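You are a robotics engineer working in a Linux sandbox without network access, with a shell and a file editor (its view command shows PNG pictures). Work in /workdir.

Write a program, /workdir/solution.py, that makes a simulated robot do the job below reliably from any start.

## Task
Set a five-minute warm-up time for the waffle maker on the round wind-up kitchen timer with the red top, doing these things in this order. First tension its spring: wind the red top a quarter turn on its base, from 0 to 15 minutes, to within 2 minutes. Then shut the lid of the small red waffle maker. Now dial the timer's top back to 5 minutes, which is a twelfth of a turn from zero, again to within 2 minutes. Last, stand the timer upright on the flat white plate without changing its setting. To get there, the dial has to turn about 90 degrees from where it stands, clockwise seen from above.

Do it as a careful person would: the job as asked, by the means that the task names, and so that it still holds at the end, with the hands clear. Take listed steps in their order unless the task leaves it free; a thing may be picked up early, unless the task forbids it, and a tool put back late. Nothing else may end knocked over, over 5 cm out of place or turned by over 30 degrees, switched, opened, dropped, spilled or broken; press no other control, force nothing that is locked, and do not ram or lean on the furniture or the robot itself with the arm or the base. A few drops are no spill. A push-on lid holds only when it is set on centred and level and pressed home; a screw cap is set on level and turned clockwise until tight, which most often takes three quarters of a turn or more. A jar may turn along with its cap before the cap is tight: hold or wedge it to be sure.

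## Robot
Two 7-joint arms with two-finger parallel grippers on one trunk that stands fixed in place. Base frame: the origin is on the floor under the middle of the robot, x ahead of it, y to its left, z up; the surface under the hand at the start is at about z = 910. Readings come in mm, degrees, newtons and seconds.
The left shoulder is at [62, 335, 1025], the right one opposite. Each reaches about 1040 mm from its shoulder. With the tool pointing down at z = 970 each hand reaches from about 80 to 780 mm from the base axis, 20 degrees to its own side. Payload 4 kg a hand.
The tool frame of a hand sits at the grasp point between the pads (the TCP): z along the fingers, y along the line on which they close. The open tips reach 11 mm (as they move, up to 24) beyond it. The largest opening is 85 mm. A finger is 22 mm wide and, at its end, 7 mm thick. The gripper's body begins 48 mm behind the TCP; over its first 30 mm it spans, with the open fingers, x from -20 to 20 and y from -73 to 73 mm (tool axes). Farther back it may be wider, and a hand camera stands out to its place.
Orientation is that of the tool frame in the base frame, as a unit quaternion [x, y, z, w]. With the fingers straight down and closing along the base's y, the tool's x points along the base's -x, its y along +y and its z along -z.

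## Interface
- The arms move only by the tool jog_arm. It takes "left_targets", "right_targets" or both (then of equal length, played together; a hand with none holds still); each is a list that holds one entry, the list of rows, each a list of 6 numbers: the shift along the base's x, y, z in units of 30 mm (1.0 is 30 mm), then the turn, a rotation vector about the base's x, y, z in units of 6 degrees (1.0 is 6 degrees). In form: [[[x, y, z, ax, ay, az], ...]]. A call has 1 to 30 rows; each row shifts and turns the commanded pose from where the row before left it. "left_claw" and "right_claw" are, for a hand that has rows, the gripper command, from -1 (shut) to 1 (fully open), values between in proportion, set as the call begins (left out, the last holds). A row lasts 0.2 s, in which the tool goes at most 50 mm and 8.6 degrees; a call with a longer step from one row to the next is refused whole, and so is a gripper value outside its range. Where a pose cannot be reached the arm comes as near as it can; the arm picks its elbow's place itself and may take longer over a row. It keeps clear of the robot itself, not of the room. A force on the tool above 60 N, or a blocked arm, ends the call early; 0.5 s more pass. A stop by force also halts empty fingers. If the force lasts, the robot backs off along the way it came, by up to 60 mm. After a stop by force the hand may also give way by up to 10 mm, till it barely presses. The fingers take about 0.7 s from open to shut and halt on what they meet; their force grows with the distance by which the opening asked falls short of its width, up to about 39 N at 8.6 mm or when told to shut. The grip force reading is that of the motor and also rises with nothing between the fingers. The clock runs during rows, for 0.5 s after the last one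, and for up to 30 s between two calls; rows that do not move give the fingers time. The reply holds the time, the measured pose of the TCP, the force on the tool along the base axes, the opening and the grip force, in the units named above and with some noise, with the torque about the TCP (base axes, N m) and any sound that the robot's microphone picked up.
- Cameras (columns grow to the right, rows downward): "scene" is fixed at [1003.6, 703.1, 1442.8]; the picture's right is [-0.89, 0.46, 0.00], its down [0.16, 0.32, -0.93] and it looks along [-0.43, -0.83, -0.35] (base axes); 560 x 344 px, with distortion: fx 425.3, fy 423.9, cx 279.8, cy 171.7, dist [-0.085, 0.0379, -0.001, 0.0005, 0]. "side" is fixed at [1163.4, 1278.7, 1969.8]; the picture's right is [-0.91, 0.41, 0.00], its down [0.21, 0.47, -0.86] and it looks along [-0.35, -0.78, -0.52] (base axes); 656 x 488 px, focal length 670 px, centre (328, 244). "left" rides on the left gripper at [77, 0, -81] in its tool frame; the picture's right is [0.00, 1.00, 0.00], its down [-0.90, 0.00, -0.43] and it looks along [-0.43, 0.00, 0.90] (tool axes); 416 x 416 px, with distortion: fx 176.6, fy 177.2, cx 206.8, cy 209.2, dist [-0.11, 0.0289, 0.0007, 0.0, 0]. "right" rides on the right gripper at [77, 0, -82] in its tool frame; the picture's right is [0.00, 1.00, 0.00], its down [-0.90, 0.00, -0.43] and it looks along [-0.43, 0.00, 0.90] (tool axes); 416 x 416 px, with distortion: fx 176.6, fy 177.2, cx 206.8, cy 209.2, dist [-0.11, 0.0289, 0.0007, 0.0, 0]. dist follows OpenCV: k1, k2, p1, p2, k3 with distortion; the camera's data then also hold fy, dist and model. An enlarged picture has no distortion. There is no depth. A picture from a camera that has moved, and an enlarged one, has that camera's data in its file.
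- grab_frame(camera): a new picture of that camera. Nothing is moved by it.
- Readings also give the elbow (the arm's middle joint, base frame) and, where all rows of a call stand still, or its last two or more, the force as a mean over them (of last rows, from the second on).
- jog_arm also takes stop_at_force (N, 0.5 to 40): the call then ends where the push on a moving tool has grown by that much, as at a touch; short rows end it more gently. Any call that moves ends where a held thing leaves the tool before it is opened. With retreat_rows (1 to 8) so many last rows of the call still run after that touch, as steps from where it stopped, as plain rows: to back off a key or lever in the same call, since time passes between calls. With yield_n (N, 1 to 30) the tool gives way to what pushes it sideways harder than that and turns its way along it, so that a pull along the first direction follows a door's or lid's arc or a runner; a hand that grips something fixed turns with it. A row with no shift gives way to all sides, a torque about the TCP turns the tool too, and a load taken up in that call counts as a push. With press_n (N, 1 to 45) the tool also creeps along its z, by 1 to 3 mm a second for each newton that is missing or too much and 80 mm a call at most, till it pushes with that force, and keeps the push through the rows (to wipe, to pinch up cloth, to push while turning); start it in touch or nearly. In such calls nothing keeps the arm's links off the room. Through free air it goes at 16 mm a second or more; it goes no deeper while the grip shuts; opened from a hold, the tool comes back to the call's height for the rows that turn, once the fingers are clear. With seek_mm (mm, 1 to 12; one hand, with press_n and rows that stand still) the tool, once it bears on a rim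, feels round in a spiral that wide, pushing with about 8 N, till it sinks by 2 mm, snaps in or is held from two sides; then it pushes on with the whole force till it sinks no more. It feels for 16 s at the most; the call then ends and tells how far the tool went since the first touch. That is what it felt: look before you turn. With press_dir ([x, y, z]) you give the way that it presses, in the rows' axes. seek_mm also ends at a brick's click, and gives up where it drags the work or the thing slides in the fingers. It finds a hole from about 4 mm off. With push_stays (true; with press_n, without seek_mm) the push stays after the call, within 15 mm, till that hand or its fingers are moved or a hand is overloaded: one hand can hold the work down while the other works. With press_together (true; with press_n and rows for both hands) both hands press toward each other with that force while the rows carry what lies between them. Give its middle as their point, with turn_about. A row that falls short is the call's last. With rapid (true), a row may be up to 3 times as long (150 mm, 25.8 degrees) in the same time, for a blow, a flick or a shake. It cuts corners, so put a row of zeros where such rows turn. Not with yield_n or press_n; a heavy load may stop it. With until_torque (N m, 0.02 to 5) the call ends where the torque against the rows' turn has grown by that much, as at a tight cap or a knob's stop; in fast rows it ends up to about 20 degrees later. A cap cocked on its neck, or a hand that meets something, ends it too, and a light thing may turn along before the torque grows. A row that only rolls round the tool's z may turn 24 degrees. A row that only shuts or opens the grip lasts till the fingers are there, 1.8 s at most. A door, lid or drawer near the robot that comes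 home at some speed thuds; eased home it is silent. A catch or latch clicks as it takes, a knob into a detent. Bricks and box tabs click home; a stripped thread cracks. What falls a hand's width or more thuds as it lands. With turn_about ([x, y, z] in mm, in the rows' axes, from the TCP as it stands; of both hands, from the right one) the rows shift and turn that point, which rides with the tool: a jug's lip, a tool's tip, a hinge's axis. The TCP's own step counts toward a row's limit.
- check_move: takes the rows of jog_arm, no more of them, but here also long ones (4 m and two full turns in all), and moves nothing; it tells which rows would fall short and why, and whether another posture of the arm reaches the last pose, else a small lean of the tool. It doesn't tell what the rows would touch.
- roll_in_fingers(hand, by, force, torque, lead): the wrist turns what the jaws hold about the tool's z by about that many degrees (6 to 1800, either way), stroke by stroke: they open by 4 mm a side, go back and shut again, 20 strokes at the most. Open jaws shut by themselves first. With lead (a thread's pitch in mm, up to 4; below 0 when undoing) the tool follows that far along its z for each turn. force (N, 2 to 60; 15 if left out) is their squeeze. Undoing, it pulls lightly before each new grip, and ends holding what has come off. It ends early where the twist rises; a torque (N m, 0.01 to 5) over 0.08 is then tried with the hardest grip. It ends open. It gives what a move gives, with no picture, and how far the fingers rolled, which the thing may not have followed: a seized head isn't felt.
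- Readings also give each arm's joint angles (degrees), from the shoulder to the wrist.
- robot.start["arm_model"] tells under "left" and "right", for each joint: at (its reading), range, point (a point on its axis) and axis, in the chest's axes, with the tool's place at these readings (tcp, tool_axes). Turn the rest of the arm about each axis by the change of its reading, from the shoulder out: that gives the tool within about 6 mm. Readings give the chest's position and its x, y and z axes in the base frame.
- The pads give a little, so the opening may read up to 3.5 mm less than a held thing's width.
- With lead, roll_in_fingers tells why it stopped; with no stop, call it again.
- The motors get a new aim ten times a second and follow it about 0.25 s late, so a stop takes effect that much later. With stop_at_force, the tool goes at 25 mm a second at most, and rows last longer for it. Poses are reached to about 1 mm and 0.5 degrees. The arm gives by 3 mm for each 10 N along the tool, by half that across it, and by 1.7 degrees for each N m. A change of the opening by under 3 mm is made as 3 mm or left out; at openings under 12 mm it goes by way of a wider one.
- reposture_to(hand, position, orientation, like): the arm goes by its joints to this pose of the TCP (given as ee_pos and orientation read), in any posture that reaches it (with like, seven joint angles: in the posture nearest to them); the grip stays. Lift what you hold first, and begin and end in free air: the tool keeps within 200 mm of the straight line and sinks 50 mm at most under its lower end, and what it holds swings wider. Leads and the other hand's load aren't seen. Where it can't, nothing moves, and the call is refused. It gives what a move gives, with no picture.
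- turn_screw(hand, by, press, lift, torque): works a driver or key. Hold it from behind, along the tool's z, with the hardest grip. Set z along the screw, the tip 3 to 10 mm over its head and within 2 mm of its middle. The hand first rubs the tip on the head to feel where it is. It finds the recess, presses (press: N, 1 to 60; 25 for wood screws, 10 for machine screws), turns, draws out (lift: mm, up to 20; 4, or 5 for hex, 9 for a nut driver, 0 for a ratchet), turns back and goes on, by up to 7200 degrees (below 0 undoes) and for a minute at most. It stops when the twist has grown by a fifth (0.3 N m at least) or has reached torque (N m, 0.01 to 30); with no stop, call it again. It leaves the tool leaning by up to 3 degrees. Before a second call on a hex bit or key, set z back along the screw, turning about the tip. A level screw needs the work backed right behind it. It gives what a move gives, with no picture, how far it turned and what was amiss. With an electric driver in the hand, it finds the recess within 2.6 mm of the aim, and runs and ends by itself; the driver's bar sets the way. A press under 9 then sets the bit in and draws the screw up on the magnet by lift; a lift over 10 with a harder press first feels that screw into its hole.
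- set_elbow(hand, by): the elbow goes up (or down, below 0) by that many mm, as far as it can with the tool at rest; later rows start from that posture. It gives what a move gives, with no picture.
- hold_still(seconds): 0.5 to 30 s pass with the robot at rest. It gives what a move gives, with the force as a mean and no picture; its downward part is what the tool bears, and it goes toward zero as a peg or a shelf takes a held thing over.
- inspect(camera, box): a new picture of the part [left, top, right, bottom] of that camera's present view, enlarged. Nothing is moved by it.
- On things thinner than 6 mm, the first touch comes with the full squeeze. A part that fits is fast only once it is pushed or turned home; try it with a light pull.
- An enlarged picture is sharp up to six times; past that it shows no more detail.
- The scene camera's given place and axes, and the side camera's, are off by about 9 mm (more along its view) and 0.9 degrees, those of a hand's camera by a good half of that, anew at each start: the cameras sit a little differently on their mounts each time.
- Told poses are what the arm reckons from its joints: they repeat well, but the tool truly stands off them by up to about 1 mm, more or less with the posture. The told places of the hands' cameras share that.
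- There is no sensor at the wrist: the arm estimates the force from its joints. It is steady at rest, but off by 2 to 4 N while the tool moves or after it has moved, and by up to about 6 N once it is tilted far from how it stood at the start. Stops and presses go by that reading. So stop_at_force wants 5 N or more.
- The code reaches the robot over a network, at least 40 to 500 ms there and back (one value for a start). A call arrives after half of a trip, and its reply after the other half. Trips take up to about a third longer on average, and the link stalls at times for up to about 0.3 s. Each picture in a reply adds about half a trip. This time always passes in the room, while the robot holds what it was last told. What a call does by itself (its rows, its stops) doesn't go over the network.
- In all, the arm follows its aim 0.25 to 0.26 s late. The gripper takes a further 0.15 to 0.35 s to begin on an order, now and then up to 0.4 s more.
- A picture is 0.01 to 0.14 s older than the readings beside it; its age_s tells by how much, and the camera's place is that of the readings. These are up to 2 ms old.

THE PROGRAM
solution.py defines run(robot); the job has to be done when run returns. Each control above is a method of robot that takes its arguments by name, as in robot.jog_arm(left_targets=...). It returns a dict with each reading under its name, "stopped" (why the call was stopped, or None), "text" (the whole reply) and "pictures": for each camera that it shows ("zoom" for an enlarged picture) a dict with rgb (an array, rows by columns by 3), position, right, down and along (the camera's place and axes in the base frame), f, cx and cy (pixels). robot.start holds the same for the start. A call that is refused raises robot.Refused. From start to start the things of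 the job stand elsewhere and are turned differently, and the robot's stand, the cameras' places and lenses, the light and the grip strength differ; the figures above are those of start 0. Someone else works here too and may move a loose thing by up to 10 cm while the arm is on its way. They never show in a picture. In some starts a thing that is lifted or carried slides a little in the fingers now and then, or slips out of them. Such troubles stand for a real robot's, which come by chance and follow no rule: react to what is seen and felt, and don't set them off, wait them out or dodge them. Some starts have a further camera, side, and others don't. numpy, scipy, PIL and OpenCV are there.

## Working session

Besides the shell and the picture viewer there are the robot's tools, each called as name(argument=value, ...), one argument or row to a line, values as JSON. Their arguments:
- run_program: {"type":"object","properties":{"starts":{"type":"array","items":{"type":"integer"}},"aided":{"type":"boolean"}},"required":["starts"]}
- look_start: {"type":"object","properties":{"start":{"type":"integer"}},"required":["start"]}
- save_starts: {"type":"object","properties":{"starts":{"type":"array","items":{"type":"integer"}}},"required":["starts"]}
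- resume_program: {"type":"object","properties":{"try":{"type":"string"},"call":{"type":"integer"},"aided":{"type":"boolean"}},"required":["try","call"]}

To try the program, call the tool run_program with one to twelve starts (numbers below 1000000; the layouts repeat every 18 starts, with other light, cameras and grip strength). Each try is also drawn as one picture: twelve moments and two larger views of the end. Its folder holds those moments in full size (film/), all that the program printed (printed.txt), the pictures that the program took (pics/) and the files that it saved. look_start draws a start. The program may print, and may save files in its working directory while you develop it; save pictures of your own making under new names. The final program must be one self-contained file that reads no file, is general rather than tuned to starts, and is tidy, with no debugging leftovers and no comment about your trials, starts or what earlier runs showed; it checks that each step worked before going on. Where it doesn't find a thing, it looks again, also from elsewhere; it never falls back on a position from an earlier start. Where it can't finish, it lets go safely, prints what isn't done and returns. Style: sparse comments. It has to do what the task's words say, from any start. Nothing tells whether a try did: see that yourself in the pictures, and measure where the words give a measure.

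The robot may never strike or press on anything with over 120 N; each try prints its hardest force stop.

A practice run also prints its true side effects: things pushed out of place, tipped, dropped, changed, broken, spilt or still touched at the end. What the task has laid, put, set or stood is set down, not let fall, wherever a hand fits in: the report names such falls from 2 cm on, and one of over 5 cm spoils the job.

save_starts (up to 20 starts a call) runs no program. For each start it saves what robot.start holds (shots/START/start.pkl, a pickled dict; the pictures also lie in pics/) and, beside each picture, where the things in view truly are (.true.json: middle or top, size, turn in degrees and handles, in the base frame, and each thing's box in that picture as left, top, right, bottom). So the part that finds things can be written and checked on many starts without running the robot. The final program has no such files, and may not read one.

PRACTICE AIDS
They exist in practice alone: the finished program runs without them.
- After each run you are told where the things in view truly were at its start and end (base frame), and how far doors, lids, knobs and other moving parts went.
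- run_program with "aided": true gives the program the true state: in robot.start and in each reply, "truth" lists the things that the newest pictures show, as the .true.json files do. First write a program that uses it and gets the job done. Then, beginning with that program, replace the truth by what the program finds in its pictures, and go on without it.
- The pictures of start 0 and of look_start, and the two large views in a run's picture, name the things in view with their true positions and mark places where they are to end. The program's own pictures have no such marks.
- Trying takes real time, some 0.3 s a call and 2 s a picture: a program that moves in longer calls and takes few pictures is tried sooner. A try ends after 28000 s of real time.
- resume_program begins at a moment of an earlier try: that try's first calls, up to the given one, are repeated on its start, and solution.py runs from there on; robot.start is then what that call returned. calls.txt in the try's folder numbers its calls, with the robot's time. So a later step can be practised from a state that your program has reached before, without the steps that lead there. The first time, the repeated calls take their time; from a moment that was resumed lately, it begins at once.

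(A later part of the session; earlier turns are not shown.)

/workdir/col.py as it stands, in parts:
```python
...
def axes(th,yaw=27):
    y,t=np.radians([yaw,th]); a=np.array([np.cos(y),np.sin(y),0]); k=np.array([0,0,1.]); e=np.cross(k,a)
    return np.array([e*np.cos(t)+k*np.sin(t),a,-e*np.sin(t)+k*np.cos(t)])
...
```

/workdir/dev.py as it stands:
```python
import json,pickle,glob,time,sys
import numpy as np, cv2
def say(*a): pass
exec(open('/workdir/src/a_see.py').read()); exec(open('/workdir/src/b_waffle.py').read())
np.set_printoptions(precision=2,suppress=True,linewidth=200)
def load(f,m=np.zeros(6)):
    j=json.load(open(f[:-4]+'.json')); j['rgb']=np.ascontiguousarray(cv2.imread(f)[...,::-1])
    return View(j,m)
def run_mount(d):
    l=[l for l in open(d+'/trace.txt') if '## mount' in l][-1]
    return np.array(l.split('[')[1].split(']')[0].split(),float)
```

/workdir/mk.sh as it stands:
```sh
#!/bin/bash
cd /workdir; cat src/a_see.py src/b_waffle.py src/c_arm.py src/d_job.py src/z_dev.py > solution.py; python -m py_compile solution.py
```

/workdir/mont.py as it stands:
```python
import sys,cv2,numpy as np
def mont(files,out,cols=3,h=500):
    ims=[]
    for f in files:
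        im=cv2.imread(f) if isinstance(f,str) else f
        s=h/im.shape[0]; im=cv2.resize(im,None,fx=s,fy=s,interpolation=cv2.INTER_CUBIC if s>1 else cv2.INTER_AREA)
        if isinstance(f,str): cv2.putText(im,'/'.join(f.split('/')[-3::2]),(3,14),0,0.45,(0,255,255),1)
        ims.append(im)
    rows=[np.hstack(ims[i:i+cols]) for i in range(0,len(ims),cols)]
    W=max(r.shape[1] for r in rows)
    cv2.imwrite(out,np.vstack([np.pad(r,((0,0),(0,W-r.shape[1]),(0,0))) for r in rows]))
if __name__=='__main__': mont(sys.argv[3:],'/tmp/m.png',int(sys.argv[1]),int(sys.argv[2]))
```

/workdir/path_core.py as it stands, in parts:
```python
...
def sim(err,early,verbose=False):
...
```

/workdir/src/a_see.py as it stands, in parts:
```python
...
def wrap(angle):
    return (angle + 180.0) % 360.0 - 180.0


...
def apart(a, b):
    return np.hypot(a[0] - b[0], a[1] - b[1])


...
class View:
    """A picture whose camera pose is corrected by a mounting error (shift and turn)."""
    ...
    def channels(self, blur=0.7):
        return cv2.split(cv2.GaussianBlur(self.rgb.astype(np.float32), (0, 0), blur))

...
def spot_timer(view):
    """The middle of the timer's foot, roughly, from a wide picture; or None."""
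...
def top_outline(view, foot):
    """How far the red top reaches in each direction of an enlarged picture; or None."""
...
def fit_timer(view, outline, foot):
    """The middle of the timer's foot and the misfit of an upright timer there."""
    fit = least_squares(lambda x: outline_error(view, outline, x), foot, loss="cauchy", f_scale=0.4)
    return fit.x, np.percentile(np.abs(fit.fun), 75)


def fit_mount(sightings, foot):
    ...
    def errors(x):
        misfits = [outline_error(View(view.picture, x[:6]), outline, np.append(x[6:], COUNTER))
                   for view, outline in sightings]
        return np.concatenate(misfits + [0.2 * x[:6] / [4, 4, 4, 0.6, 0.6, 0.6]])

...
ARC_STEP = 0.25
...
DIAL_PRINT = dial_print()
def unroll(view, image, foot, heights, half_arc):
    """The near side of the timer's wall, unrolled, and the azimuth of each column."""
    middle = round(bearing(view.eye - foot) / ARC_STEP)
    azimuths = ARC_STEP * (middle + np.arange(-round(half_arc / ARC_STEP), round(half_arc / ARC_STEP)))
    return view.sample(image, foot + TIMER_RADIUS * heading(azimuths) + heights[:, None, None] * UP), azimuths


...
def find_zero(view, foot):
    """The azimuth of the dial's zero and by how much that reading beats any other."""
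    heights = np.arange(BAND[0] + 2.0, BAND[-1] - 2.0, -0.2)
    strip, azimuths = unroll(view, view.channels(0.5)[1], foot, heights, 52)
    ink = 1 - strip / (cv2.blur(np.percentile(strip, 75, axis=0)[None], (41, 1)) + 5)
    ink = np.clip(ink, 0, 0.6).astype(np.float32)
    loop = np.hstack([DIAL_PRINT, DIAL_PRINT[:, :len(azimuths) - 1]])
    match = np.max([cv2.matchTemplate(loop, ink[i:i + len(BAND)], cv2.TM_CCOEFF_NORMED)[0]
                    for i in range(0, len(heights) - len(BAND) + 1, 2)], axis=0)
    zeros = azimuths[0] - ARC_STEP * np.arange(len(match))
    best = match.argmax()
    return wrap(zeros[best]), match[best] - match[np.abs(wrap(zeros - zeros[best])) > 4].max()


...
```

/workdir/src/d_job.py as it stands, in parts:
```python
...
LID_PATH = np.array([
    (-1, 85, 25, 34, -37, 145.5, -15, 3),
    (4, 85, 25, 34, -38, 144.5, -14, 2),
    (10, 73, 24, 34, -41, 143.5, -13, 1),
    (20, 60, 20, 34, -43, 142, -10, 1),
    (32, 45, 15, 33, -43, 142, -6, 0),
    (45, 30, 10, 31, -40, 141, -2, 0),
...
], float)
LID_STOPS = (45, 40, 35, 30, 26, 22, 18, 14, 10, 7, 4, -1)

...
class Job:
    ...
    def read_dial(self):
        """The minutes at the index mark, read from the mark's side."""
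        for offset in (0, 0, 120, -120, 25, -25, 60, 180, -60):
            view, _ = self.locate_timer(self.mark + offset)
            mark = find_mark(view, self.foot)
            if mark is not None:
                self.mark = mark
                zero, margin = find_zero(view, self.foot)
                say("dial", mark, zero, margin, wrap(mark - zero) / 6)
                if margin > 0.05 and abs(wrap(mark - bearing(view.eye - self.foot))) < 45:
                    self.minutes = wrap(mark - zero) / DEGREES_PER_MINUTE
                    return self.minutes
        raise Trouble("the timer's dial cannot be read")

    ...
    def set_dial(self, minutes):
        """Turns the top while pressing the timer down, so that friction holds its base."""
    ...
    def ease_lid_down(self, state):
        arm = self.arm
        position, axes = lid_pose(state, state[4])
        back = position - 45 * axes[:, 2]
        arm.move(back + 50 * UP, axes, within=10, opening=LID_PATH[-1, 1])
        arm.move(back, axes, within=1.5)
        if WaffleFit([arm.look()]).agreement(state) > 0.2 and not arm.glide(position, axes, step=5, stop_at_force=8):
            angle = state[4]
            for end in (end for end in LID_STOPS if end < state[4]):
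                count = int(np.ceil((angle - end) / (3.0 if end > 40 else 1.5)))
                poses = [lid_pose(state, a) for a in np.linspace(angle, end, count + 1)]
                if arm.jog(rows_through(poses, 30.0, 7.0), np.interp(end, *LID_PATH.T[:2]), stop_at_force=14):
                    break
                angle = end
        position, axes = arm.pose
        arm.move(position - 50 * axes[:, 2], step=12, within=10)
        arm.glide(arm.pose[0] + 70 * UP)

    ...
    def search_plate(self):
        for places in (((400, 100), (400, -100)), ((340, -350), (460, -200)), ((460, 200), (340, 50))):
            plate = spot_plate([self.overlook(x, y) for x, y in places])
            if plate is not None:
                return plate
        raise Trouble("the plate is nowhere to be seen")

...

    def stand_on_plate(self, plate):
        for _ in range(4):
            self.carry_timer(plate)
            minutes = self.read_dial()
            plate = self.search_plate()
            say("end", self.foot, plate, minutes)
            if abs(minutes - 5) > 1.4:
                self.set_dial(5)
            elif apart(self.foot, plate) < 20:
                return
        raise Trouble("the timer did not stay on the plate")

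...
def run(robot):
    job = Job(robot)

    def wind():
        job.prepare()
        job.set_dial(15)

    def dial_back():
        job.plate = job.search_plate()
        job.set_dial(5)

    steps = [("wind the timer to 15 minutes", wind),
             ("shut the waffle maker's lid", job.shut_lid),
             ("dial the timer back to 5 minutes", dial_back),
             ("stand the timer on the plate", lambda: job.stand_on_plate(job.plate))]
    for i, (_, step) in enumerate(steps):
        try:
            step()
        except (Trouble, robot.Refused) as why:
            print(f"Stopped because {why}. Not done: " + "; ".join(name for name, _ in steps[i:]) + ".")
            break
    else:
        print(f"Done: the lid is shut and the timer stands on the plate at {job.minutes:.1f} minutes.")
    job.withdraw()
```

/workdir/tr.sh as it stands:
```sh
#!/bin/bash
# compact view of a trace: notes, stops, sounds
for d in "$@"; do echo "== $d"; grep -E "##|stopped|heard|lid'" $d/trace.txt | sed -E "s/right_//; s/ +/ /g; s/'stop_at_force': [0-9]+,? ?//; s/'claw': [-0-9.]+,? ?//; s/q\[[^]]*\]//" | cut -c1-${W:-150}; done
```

```bash
cd /workdir; ./tr.sh runs/008_start3 | grep -v "## timer"; for s in 0 15 1; do ./tr.sh runs/008_start$s | grep -vE "## timer|jog [34] \{'lid': [1-4][0-9]"; done; grep -E " rep " runs/008_start3/trace.txt | cut -c1-120 | head -30
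```

```text
== runs/008_start3
 ## mount [-0. 0.39 13.34 0.04 -0.14 0.02] 0.13
 ## dial 176.50 176.00 0.18 0.08
 ## at hand [ 0.71 0.37 -0.01] 0.17
 ## dial 175.00 83.75 0.08 15.21
 ## search [931.56 4.07 982.55 24.81 112.55]
 ## agreement [0.92 0.65 0.82 0.77]
 ## waffle [932.67 2.48 985.1 27.05 113.92]
 ## agreement [0.97 0.91 0.96 0.76]
 ## agreement [0.36 0.81]
138.7 jog 23 {'lid': 45.5} p[880.2, 71.9, 1106.0] F[-0.4, -0.3, -2.6] w30.1  
140.3 jog 4 {'lid': 40.6} p[878.0, 78.2, 1098.6] F[-0.3, -2.6, -1.2] w36.0  
141.9 jog 4 {'lid': 35.8} p[876.8, 84.0, 1090.5] F[0.9, -2.0, -2.1] w42.4  
143.5 jog 4 {'lid': 31.1} p[876.1, 89.8, 1082.7] F[-1.1, -0.5, -2.5] w47.7  
144.9 jog 3 {'lid': 26.7} p[875.7, 93.6, 1074.7] F[-1.8, -1.1, -1.6] w52.8  
146.3 jog 3 {'lid': 22.9} p[876.1, 96.6, 1067.2] F[0.5, -2.6, -1.9] w57.9  
147.8 jog 3 {'lid': 18.3} p[876.7, 99.6, 1057.6] F[-0.2, -1.1, -0.6] w63.2  
149.2 jog 3 {'lid': 13.9} p[877.4, 102.8, 1048.9] F[-3.9, -0.5, -2.0] w68.8  
150.7 jog 3 {'lid': 9.4} p[878.3, 105.1, 1040.1] F[-1.9, -1.2, -1.0] w73.9  
152.4 jog 2 {'lid': 5.6} p[881.3, 106.8, 1032.4] F[-3.0, -0.6, -0.4] w79.5  
154.1 jog 2 {'lid': 2.3} p[884.9, 107.8, 1025.3] F[-1.2, -0.6, -1.5] w85.1  
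155.9 jog 4 {'lid': -0.0} p[883.5, 108.7, 1014.5] F[1.4, -1.8, -0.6] w85.1  ['heard: thud']
157.8 jog 5 {'lid': -0.0} p[857.4, 75.2, 1040.7] F[0.0, -0.6, -1.0] w85.1  
159.2 jog 2 {'lid': -0.0} p[857.3, 75.8, 1110.2] F[-0.1, -1.3, -3.8] w85.1  
161.4 jog 7 {'lid': -0.0} p[770.9, -105.0, 1195.5] F[-0.4, -0.6, -1.8] w85.1  
166.2 jog 7 {'lid': -0.0} p[719.7, 39.8, 1195.3] F[2.0, -0.3, -0.6] w85.1  
 ## waffle [930.04 1.4 988.99 24.06 -1.12]
 ## agreement [0.74 0.73 0.76 0.81]
 ## plate [350. 20. 930.] 0.31 0.20
 ## dial 175.00 94.25 0.05 13.46
 ## dial 175.00 94.50 0.05 13.42
 ## dial 174.50 98.00 0.05 12.75
 ## at hand [-0.62 0.52 0.24] 0.13
 ## dial 174.50 142.00 0.18 5.42
 ## at hand [-0.48 0.29 -0.56] 0.16
 ## at hand [1.47 1.22 2.13] 0.57
 ## plate [350. 18. 930.] 0.39 0.20
302.0 jog 19 {} p[349.7, 21.0, 959.6] F[1.3, 2.2, -3.3] w61.6  stopped in row 14 (right hand): the force on the tool changed by as much as was asked; 
 ## at hand [1. 1.41 1.91] 0.78
 ## plate [350. 18. 930.] 0.37 0.13
 ## dial 174.75 146.00 0.16 4.79
 ## plate [352. 20. 930.] 0.27 0.18
 ## end [350.08 21.43 916.24] [352. 20. 930.] 4.79
== runs/008_start0
 ## mount [ 4.37 -1.23 0.69 0.34 0.12 0.01] 0.11
 ## dial 26.50 26.50 0.17 0.00
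 ## at hand [-0.58 -0. -0.34] 0.18
 ## dial 25.25 -67.50 0.10 15.46
 ## search [931.78 -48.49 985.44 24.41 112.18]
 ## agreement [0.9 0.69 0.58 0.74]
 ## waffle [931.87 -48.62 985.52 26.43 113.71]
 ## agreement [0.92 0.92 0.93 0.74]
 ## agreement [0.38 0.77]
104.3 jog 23 {'lid': 45.3} p[878.9, 21.1, 1105.5] F[-0.1, 1.0, -3.6] w29.6  
115.3 jog 3 {'lid': 8.9} p[878.0, 54.8, 1039.3] F[0.5, 1.0, -5.2] w73.2  
116.3 jog 2 {'lid': 5.1} p[880.0, 56.6, 1032.0] F[-1.3, 0.6, -3.2] w79.6  
117.3 jog 2 {'lid': 1.5} p[883.8, 58.2, 1024.4] F[-0.9, 0.7, -4.3] w85.2  
118.7 jog 4 {'lid': -0.0} p[882.3, 57.7, 1013.0] F[1.9, 0.6, -3.3] w85.2  ['heard: thud']
120.3 jog 5 {'lid': -0.0} p[855.8, 25.8, 1040.6] F[1.2, 1.6, -3.1] w85.2  
121.4 jog 2 {'lid': -0.0} p[855.5, 25.7, 1110.1] F[0.9, 1.1, -3.9] w85.2  
123.4 jog 7 {'lid': -0.0} p[769.3, -154.5, 1195.9] F[0.7, 0.4, -4.5] w85.2  
127.2 jog 7 {'lid': -0.0} p[720.0, -12.0, 1195.6] F[0.2, 0.5, -3.7] w85.2  
 ## waffle [928.07 -49.23 989.88 22.59 -1.74]
 ## agreement [0.72 0.72 0.59 0.75]
 ## plate [348. 2. 930.] 0.50 0.20
 ## dial 25.25 -59.75 0.10 14.17
 ## at hand [-0.23 0.41 -0.05] 0.32
 ## dial 25.25 -8.25 0.16 5.58
 ## at hand [ 0.17 -0.26 0.51] 0.29
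 ## at hand [1.03 1.3 1.35] 0.53
 ## plate [346. 2. 930.] 0.52 0.23
188.4 jog 18 {} p[349.2, 2.2, 959.8] F[0.4, 1.1, -2.0] w61.2  stopped in row 13 (right hand): the force on the tool changed by as much as was asked; t
 ## at hand [0.89 1.36 1.09] 0.64
 ## plate [346. 2. 930.] 0.47 0.16
 ## dial 25.12 -6.50 0.15 5.27
 ## plate [348. 2. 930.] 0.47 0.23
 ## end [348.28 2.9 915.7 ] [348. 2. 930.] 5.27
== runs/008_start15
 ## mount [ 6.22 -1.73 -11.43 -0.48 -0.41 0.32] 0.09
 ## dial 60.88 60.75 0.15 0.02
 ## at hand [-0.56 -0.16 0.09] 0.15
 ## dial 60.62 -33.25 0.09 15.65
 ## search [932.35 -46.38 981.44 25.14 113.65]
 ## agreement [0.93 0.58 0.89 0.69]
 ## waffle [931.93 -47.1 984.45 26.76 115.11]
 ## agreement [0.96 0.87 0.96 0.73]
 ## agreement [0.53 0.78]
119.8 jog 24 {'lid': 44.9} p[879.3, 22.6, 1105.1] F[-2.2, -0.6, 3.0] w29.9  
131.3 jog 3 {'lid': 7.7} p[877.2, 56.9, 1038.9] F[-3.1, 1.9, 0.9] w73.1  
132.5 jog 2 {'lid': 4.2} p[881.1, 57.9, 1032.1] F[-3.9, -0.6, 1.7] w80.0  
134.2 jog 2 {'lid': 0.2} p[884.2, 59.4, 1023.8] F[-2.9, 1.9, 0.5] w85.1  
135.7 jog 4 {'lid': -0.0} p[882.8, 59.2, 1012.9] F[-1.5, 0.1, 1.9] w85.1  
137.5 jog 5 {'lid': -0.0} p[857.0, 26.6, 1040.4] F[-1.2, 0.7, 1.2] w85.1  
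138.6 jog 2 {'lid': -0.0} p[856.3, 26.8, 1110.4] F[-1.7, -0.6, 0.7] w85.1  
140.8 jog 7 {'lid': -0.0} p[770.2, -153.6, 1194.1] F[-0.6, 1.0, 2.0] w85.1  
145.4 jog 7 {'lid': -0.0} p[719.3, -8.7, 1194.3] F[0.1, -0.4, 2.0] w85.1  
 ## waffle [930.96 -47.79 986.9 23.92 0.44]
 ## agreement [0.69 0.75 0.76 0.79]
 ## plate [366. -84. 930.] 0.40 0.23
 ## dial 60.62 -24.00 0.10 14.10
 ## at hand [-0.16 0.17 -0.65] 0.21
 ## dial 60.62 27.50 0.14 5.52
 ## at hand [ 0.35 -0.15 -0.52] 0.17
 ## at hand [ 0.92 -0.38 0.54] 0.51
 ## plate [366. -86. 930.] 0.40 0.17
223.0 jog 18 {} p[366.0, -83.0, 958.8] F[-0.5, -0.2, 0.9] w61.6  stopped in row 13 (right hand): the force on the tool changed by as much as was asked
 ## at hand [ 0.84 -0.68 -0.06] 0.59
 ## plate [366. -86. 930.] 0.40 0.15
 ## dial 61.12 30.25 0.14 5.15
 ## plate [366. -84. 930.] 0.34 0.23
 ## end [366.41 -83.4 915.9 ] [366. -84. 930.] 5.15
== runs/008_start1
 ## mount [-2.43 -2.6 1.91 -0.8 0.61 -0.36] 0.20
 ## dial 22.25 22.25 0.17 0.00
 ## at hand [-0.01 0.19 -1. ] 0.26
 ## dial 21.88 -72.50 0.07 15.73
 ## search [882.75 -49.81 978.47 23.21 110.85]
 ## agreement [0.89 0.72 0.71 0.76]
 ## waffle [880.26 -49.12 983.24 26.95 113.55]
 ## agreement [0.94 0.88 0.92 0.76]
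 ## agreement [0.5 0.86]
95.7 jog 23 {'lid': 44.2} p[827.1, 20.6, 1103.4] F[0.0, 0.9, -2.2] w30.8  
105.7 jog 3 {'lid': 7.3} p[825.8, 54.2, 1037.6] F[-1.5, 0.2, -1.7] w73.6  
106.6 jog 2 {'lid': 3.6} p[828.5, 55.6, 1030.1] F[-0.9, -0.5, -2.4] w80.0  
108.1 jog 2 {'lid': 0.2} p[831.5, 57.1, 1022.3] F[-1.1, -0.7, -1.7] w85.2  ['heard: thud']
109.4 jog 4 {'lid': -0.0} p[831.0, 57.5, 1011.2] F[0.9, 0.7, -1.0] w84.8  
111.0 jog 5 {'lid': -0.0} p[804.6, 24.3, 1038.4] F[0.1, 0.1, -1.6] w84.8  
111.9 jog 2 {'lid': -0.0} p[804.5, 24.6, 1108.4] F[1.4, 1.1, -1.6] w84.8  
113.8 jog 7 {'lid': -0.0} p[718.0, -156.7, 1192.5] F[-0.3, 0.2, -1.0] w84.8  
 ## waffle [877.85 -49.35 986.64 24.33 -1.69]
 ## agreement [0.79 0.7 0.63 0.8 ]
 ## plate [292. 204. 930.] 0.42 0.28
 ## dial 21.88 -65.00 0.07 14.48
 ## at hand [-0.21 -0.36 -0.31] 0.49
 ## dial 21.88 -12.00 0.14 5.65
 ## at hand [ 0.13 1.29 -0.04] 0.42
 ## at hand [1.1 0.69 2.14] 0.47
 ## plate [294. 204. 930.] 0.51 0.17
180.4 jog 19 {} p[291.9, 204.4, 959.6] F[-0.7, -1.1, -1.6] w61.6  stopped in row 14 (right hand): the force on the tool changed by as much as was aske
 ## at hand [1.71 1.17 2.05] 0.67
 ## plate [292. 204. 930.] 0.49 0.16
 ## dial 22.12 -9.25 0.15 5.23
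 ## plate [292. 204. 930.] 0.45 0.25
 ## end [290.89 204.38 916.07] [292. 204. 930.] 5.23
8.4 rep 0 {} p[392.2, -256.4, 1044.8] F[2.7, -0.3, -1.0] w85.1 q[6, 6, -6, 101, 0, 73, 107]  
17.1 rep 0 {} p[485.8, -310.2, 1045.2] F[1.7, 0.1, 1.2] w85.1 q[3, 17, 0, 87, 0, 77, -2]  
26.1 rep 0 {} p[392.2, -359.6, 1045.4] F[2.7, -0.9, -0.8] w85.1 q[-12, 5, -7, 102, 0, 74, -115]  
35.0 rep 0 {} p[423.8, -306.0, 1130.3] F[0.8, -0.9, -0.3] w85.1 q[3, 7, -1, 84, 0, 90, -4]  
45.8 rep 0 {} p[374.4, -281.9, 1045.3] F[3.1, 0.3, -0.3] w85.1 q[-3, 3, -12, 104, 1, 73, 145]  
54.3 rep 0 {} p[424.5, -305.6, 1015.6] F[2.6, 1.4, 1.4] w85.1 q[2, 10, -2, 101, 0, 69, 43]  
87.1 rep 0 {} p[369.4, -279.7, 1045.5] F[2.0, -0.1, -0.4] w84.8 q[6, 2, -4, 105, 0, 73, 145]  
102.2 rep 0 {} p[519.7, -100.6, 1240.1] F[0.1, -0.3, 0.0] w84.8 q[4, -2, -38, 97, 42, 45, -57]  
110.3 rep 0 {} p[620.1, -260.0, 1240.0] F[2.1, -1.5, -1.8] w84.8 q[-36, 4, -31, 92, -36, 40, 48]  
176.1 rep 0 {} p[399.8, 100.3, 1150.0] F[1.0, -0.1, -0.5] w85.1 q[55, 36, 11, 36, -7, 108, -48]  
180.4 rep 0 {} p[400.2, -100.1, 1150.8] F[1.1, 1.6, 0.0] w85.1 q[34, 13, 0, 72, 0, 95, -34]  
192.5 rep 0 {} p[370.3, -279.7, 1045.4] F[3.1, 2.0, 0.9] w85.1 q[4, 2, -5, 105, 0, 74, 146]  
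208.6 rep 0 {} p[449.9, -358.8, 1044.6] F[1.5, 1.8, -1.0] w85.1 q[-8, 12, -5, 93, 1, 75, -62]  
217.1 rep 0 {} p[459.2, -255.4, 1044.4] F[0.1, -0.5, 1.2] w85.1 q[6, 14, -5, 90, 2, 76, 43]  
229.8 rep 0 {} p[375.0, -338.9, 1044.7] F[0.6, 0.5, 0.3] w85.1 q[-6, 2, -4, 105, 0, 73, -143]  
239.1 rep 0 {} p[424.6, -304.8, 1015.2] F[1.9, 1.6, -0.4] w85.1 q[-5, 10, -11, 101, 2, 69, -27]  
267.2 rep 0 {} p[370.7, -278.7, 1045.2] F[1.2, 2.1, -0.7] w85.1 q[-2, 2, -12, 105, 1, 73, 145]  
278.1 rep 0 {} p[425.7, -304.0, 1015.2] F[2.6, -1.5, 1.0] w85.1 q[-2, 10, -7, 101, 1, 69, -5]  
318.8 rep 0 {} p[290.9, 26.5, 1045.3] F[2.4, -0.7, 0.3] w85.1 q[54, 17, -5, 87, 2, 76, 116]  
330.4 rep 0 {} p[400.2, 99.8, 1149.5] F[2.1, 0.4, 0.7] w85.1 q[55, 36, 10, 36, -6, 108, -49]  
334.8 rep 0 {} p[400.0, -99.9, 1150.4] F[1.6, -0.3, 1.0] w85.1 q[35, 14, 1, 72, 0, 95, -34]  
```

```bash
cd /workdir && cat > t4.py <<'EOF'
from dev import *
from mont import mont
def dial_views(dirs):
    out=[]
    for d in dirs:
        m=run_mount(d)
        for f in sorted(glob.glob(d+'/pics/*_zoom.png')):
            n=int(f.split('/')[-1][:3]); v=load(f,m)
            if v.axes[2,2]>-0.88 or abs(v.eye[2]-1127)>22: continue
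            ws=[g for g in sorted(glob.glob(d+'/pics/*_right.png')) if int(g.split('/')[-1][:3])<n]
            foot=spot_timer(load(ws[-1],m)); o=top_outline(v,foot); foot,_=fit_timer(v,o,foot)
            if apart(v.eye,foot)<110: continue
            out.append((d,v,foot))
    return out
if __name__=='__main__':
  V=dial_views(sorted(glob.glob('runs/008*')))
  pickle.dump([(d,v.picture,run_mount(d),f) for d,v,f in V],open('dials.pkl','wb'))
  H=np.arange(50,35,-0.1); acc=np.zeros((len(H),1440)); w=np.zeros(1440)
  for d,v,f in V:
    z,mg=find_zero(v,f); print(d[-3:],round(z),round(float(mg),2),end='; ')
    if mg<0.04: continue
    st,az=unroll(v,v.channels(0.5)[1],f,H,42); ink=1-st/(cv2.blur(np.percentile(st,75,axis=0)[None],(41,1))+5)
    i=np.round((az-z)/ARC_STEP).astype(int)%1440; acc[:,i]+=ink; w[i]+=1
  A=acc/np.maximum(w,1); T=cv2.resize(DIAL_PRINT,None,fx=1,fy=2)
  crop=lambda I:np.hstack([np.roll(I,-(m*24-40),1)[:,:80] for m in(0,10,20,40,50)])
  im=np.vstack([crop(A)/A.max(),np.zeros((6,400)),crop(T)]); cv2.imwrite('/tmp/m.png',cv2.resize(255-np.clip(im,0,1)*255,None,fx=4,fy=2))
EOF
python t4.py; cat > path4.py <<'EOF'
import path_core as pc, numpy as np, sys
from col import *
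def test(K):
    pc.K=np.array(K,float); print(pc.sim(np.zeros(3),0))
    A=axes(0)
    for e in([3,0,0],[-3,0,0],[0,3,0],[0,-3,0]):
        r=pc.sim(np.array(e)@A,0); print(e,r)
test([(114,30,-5,28,25,140,4,2),(75,30,3,30,-15,141,3,0),(45,30,10,31,-40,141,-2,0),(32,45,15,33,-43,142,-6,0),(20,60,20,34,-43,142,-10,1),(10,73,24,34,-41,143.5,-13,1),(4,85,25,34,-38,144.5,-14,2),(-1,85,25,34,-37,145.5,-15,3)])
test([(114,30,-5,28,25,140,4,2),(75,30,3,30,-15,141,3,0),(45,30,10,31,-40,141,-2,0),(32,52,15,33,-43,141,-6,0),(20,72,20,34,-43,141,-10,1),(12,85,24,34,-41,142,-12,1),(4,85,25,34,-40,144,-14,1.5),(-1,85,25,34,-40,145,-14,2)])
test([(114,30,-5,28,25,140,4,2),(75,30,3,30,-15,141,3,0),(45,30,10,31,-40,141,-2,0),(32,52,15,33,-43,141,-6,0),(20,72,20,34,-45,141,-10,0),(12,85,24,34,-45,142,-12,0),(4,85,25,34,-45,143,-14,0),(-1,85,25,34,-45,144,-15,1)])
EOF
python path4.py
```

```text
rt0 27 0.1; rt0 26 0.16; rt0 27 0.18; rt0 26 0.17; rt0 -68 0.1; rt0 -60 0.1; rt0 -8 0.16; rt0 -6 0.15; rt1 22 0.09; rt1 22 0.18; rt1 22 0.17; rt1 22 0.17; rt1 -72 0.07; rt1 -65 0.07; rt1 -12 0.14; rt1 -9 0.15; t15 61 0.07; t15 61 0.07; t15 61 0.16; t15 61 0.15; t15 -33 0.09; t15 -24 0.1; t15 28 0.14; t15 30 0.14; rt3 176 0.07; rt3 176 0.18; rt3 176 0.05; rt3 176 0.18; rt3 84 0.08; rt3 94 0.05; rt3 94 0.05; rt3 96 0.17; rt3 96 0.15; rt3 98 0.05; rt3 142 0.18; rt3 146 0.16; ([], 0.0, {'beaker': 16, 'shaker': 22, 'mills': 32, 'base': 5, 'reach': -727})
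[3, 0, 0] ([], 0.0, {'beaker': 13, 'shaker': 20, 'mills': 33, 'base': 6, 'reach': -726})
[-3, 0, 0] ([], 1.5, {'beaker': 19, 'shaker': 24, 'mills': 32, 'base': 4, 'reach': -727})
[0, 3, 0] ([], 1.5, {'beaker': 15, 'shaker': 24, 'mills': 35, 'base': 2, 'reach': -730})
[0, -3, 0] ([], 0.0, {'beaker': 16, 'shaker': 20, 'mills': 29, 'base': 8, 'reach': -724})
([], 0.0, {'beaker': 14, 'shaker': 22, 'mills': 32, 'base': 4, 'reach': -732})
[3, 0, 0] ([], 0.0, {'beaker': 11, 'shaker': 21, 'mills': 33, 'base': 5, 'reach': -731})
[-3, 0, 0] ([], 1.0, {'beaker': 17, 'shaker': 23, 'mills': 32, 'base': 3, 'reach': -732})
[0, 3, 0] ([], 1.5, {'beaker': 14, 'shaker': 24, 'mills': 35, 'base': 1, 'reach': -735})
[0, -3, 0] ([], 0.0, {'beaker': 15, 'shaker': 20, 'mills': 29, 'base': 7, 'reach': -729})
([], 0.0, {'beaker': 8, 'shaker': 19, 'mills': 32, 'base': 3, 'reach': -732})
[3, 0, 0] ([], 0.0, {'beaker': 6, 'shaker': 19, 'mills': 33, 'base': 4, 'reach': -732})
[-3, 0, 0] ([], 0.0, {'beaker': 10, 'shaker': 19, 'mills': 32, 'base': 3, 'reach': -732})
[0, 3, 0] ([], 0.5, {'beaker': 10, 'shaker': 21, 'mills': 35, 'base': 1, 'reach': -735})
[0, -3, 0] ([], 0.0, {'beaker': 6, 'shaker': 17, 'mills': 29, 'base': 6, 'reach': -729})[ WARN:0@3.776] global loadsave.cpp:1063 imwrite_ Unsupported depth image for selected encoder is fallbacked to CV_8U.
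```

View /tmp/m.png

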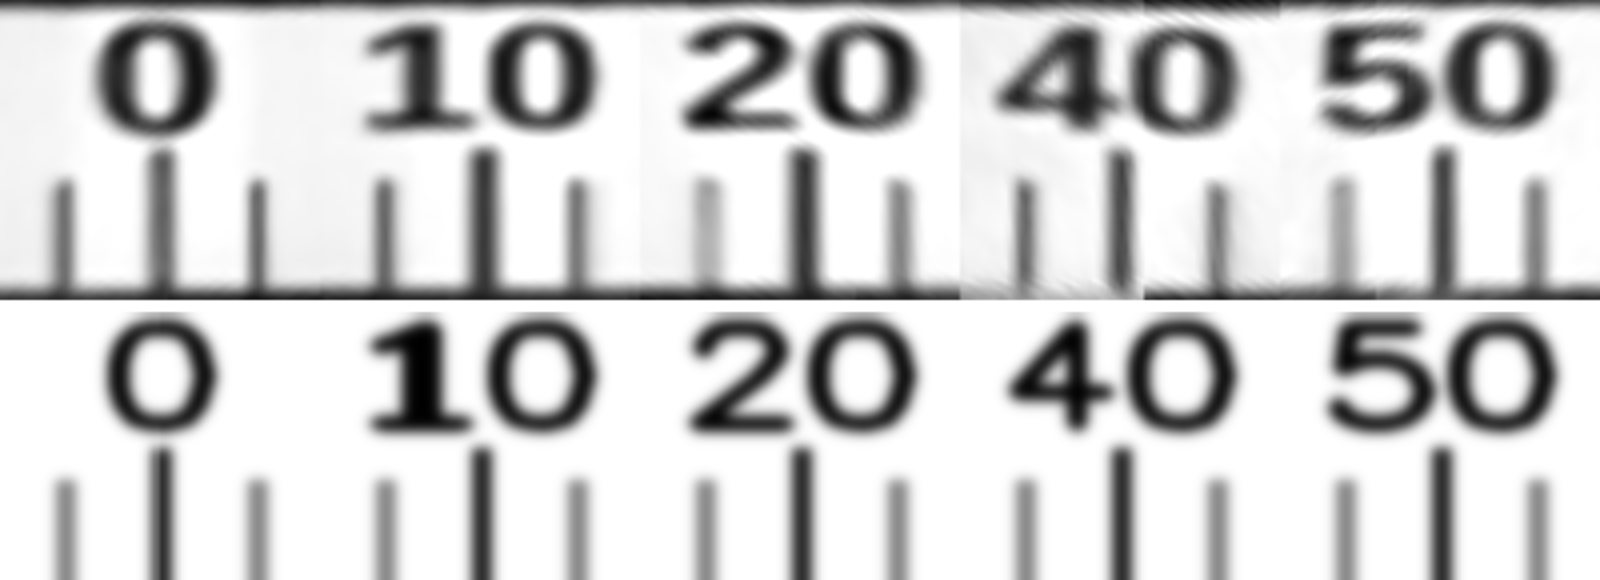

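```bash
cd /workdir && grep "'lid'" runs/008_start3/trace.txt | sed -E 's/.*(lid.: [-0-9.]+).*(q\[[^]]*\]).*/\1 \2/' | tail -9; python - <<'EOF'
def edit(path,pairs):
    s=open(path).read()
    for a,b in pairs:
        assert s.count(a)==1,(a,s.count(a)); s=s.replace(a,b)
    open(path,'w').write(s)
open('ed.py','w').write('''def edit(path,pairs):
    s=open(path).read()
    for a,b in pairs:
        assert s.count(a)==1,(a,s.count(a)); s=s.replace(a,b)
    open(path,'w').write(s)
''')
edit('src/a_see.py',[("[4, 4, 4, 0.6, 0.6, 0.6]","[4, 4, 8, 0.6, 0.6, 0.6]"),
('''    """The azimuth of the dial's zero and by how much that reading beats any other."""''','''    """The azimuth of the dial's zero, or None if the numerals leave doubt."""'''),
('''    return wrap(zeros[best]), match[best] - match[np.abs(wrap(zeros - zeros[best])) > 4].max()''',
'''    rival = match[np.abs(wrap(zeros - zeros[best])) > 4].max()
    say("zero", match[best], match[best] - rival)
    return wrap(zeros[best]) if match[best] > max(0.55, rival + 0.025) else None''')])
edit('src/d_job.py',[('''                zero, margin = find_zero(view, self.foot)
                say("dial", mark, zero, margin, wrap(mark - zero) / 6)
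                if margin > 0.05 and abs(''','''                zero = find_zero(view, self.foot)
                say("dial", mark, zero, zero is not None and wrap(mark - zero) / 6)
                if zero is not None and abs('''),
('''    (-1, 85, 25, 34, -37, 145.5, -15, 3),
    (4, 85, 25, 34, -38, 144.5, -14, 2),
    (10, 73, 24, 34, -41, 143.5, -13, 1),
    (20, 60, 20, 34, -43, 142, -10, 1),
    (32, 45, 15, 33, -43, 142, -6, 0),''','''    (-1, 85, 25, 34, -38, 145, -15, 3),
    (8, 85, 24, 34, -40, 143, -13, 2),
    (20, 65, 20, 34, -43, 141.5, -10, 1),
    (32, 47, 15, 33, -43, 141.5, -6, 0),'''),
("LID_STOPS = (45, 40, 35, 30, 26, 22, 18, 14, 10, 7, 4, -1)","LID_STOPS = (45, 41, 37, 33, 29, 26, 23, 20, 17, 14, 11, 8, -1)  # the fingers open a little at each"),
("(3.0 if end > 40 else 1.5)","np.interp(end, (0, 8, 45), (0.4, 1.5, 3.0))"),
('''    def stand_on_plate(self, plate):
        for _ in range(4):''','''    def stand_on_plate(self):
        plate = self.search_plate()
        for _ in range(4):'''),
('''    def dial_back():
        job.plate = job.search_plate()
        job.set_dial(5)

''',''),
("dial_back),","lambda: job.set_dial(5)),"),
("lambda: job.stand_on_plate(job.plate))","job.stand_on_plate)"),
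])
EOF
./mk.sh; python - <<'EOF'
from dev import *
import dev
dev.say=lambda *a:print(f'{a[1]:.2f}/{a[2]:.2f}',end=' ')
for d,p,m,f in pickle.load(open('dials.pkl','rb')): find_zero(View(p,m),f)
EOF
```

```text
lid': 13.9 q[17, 65, -19, 23, -13, 44, 80]
lid': 9.4 q[16, 67, -20, 22, -14, 45, 82]
lid': 5.6 q[17, 69, -20, 18, -14, 47, 81]
lid': 2.3 q[17, 71, -20, 15, -14, 48, 80]
lid': -0.0 q[16, 70, -21, 19, -15, 45, 80]
lid': -0.0 q[12, 60, -22, 37, -19, 38, 84]
lid': -0.0 q[14, 59, -18, 24, -17, 50, 78]
lid': -0.0 q[-5, 31, -19, 65, -31, 40, 51]
lid': -0.0 q[70, 43, 63, 58, -11, 46, -33]
0.90/0.10 0.88/0.16 0.90/0.18 0.90/0.17 0.90/0.10 0.90/0.10 0.89/0.16 0.86/0.15 0.89/0.09 0.88/0.18 0.88/0.17 0.92/0.17 0.88/0.07 0.88/0.07 0.89/0.14 0.89/0.15 0.92/0.07 0.85/0.07 0.88/0.16 0.87/0.15 0.88/0.09 0.87/0.10 0.86/0.14 0.87/0.14 0.91/0.07 0.90/0.18 0.90/0.05 0.91/0.18 0.90/0.08 0.92/0.05 0.92/0.05 0.90/0.17 0.90/0.15 0.90/0.05 0.90/0.18 0.88/0.16 
```

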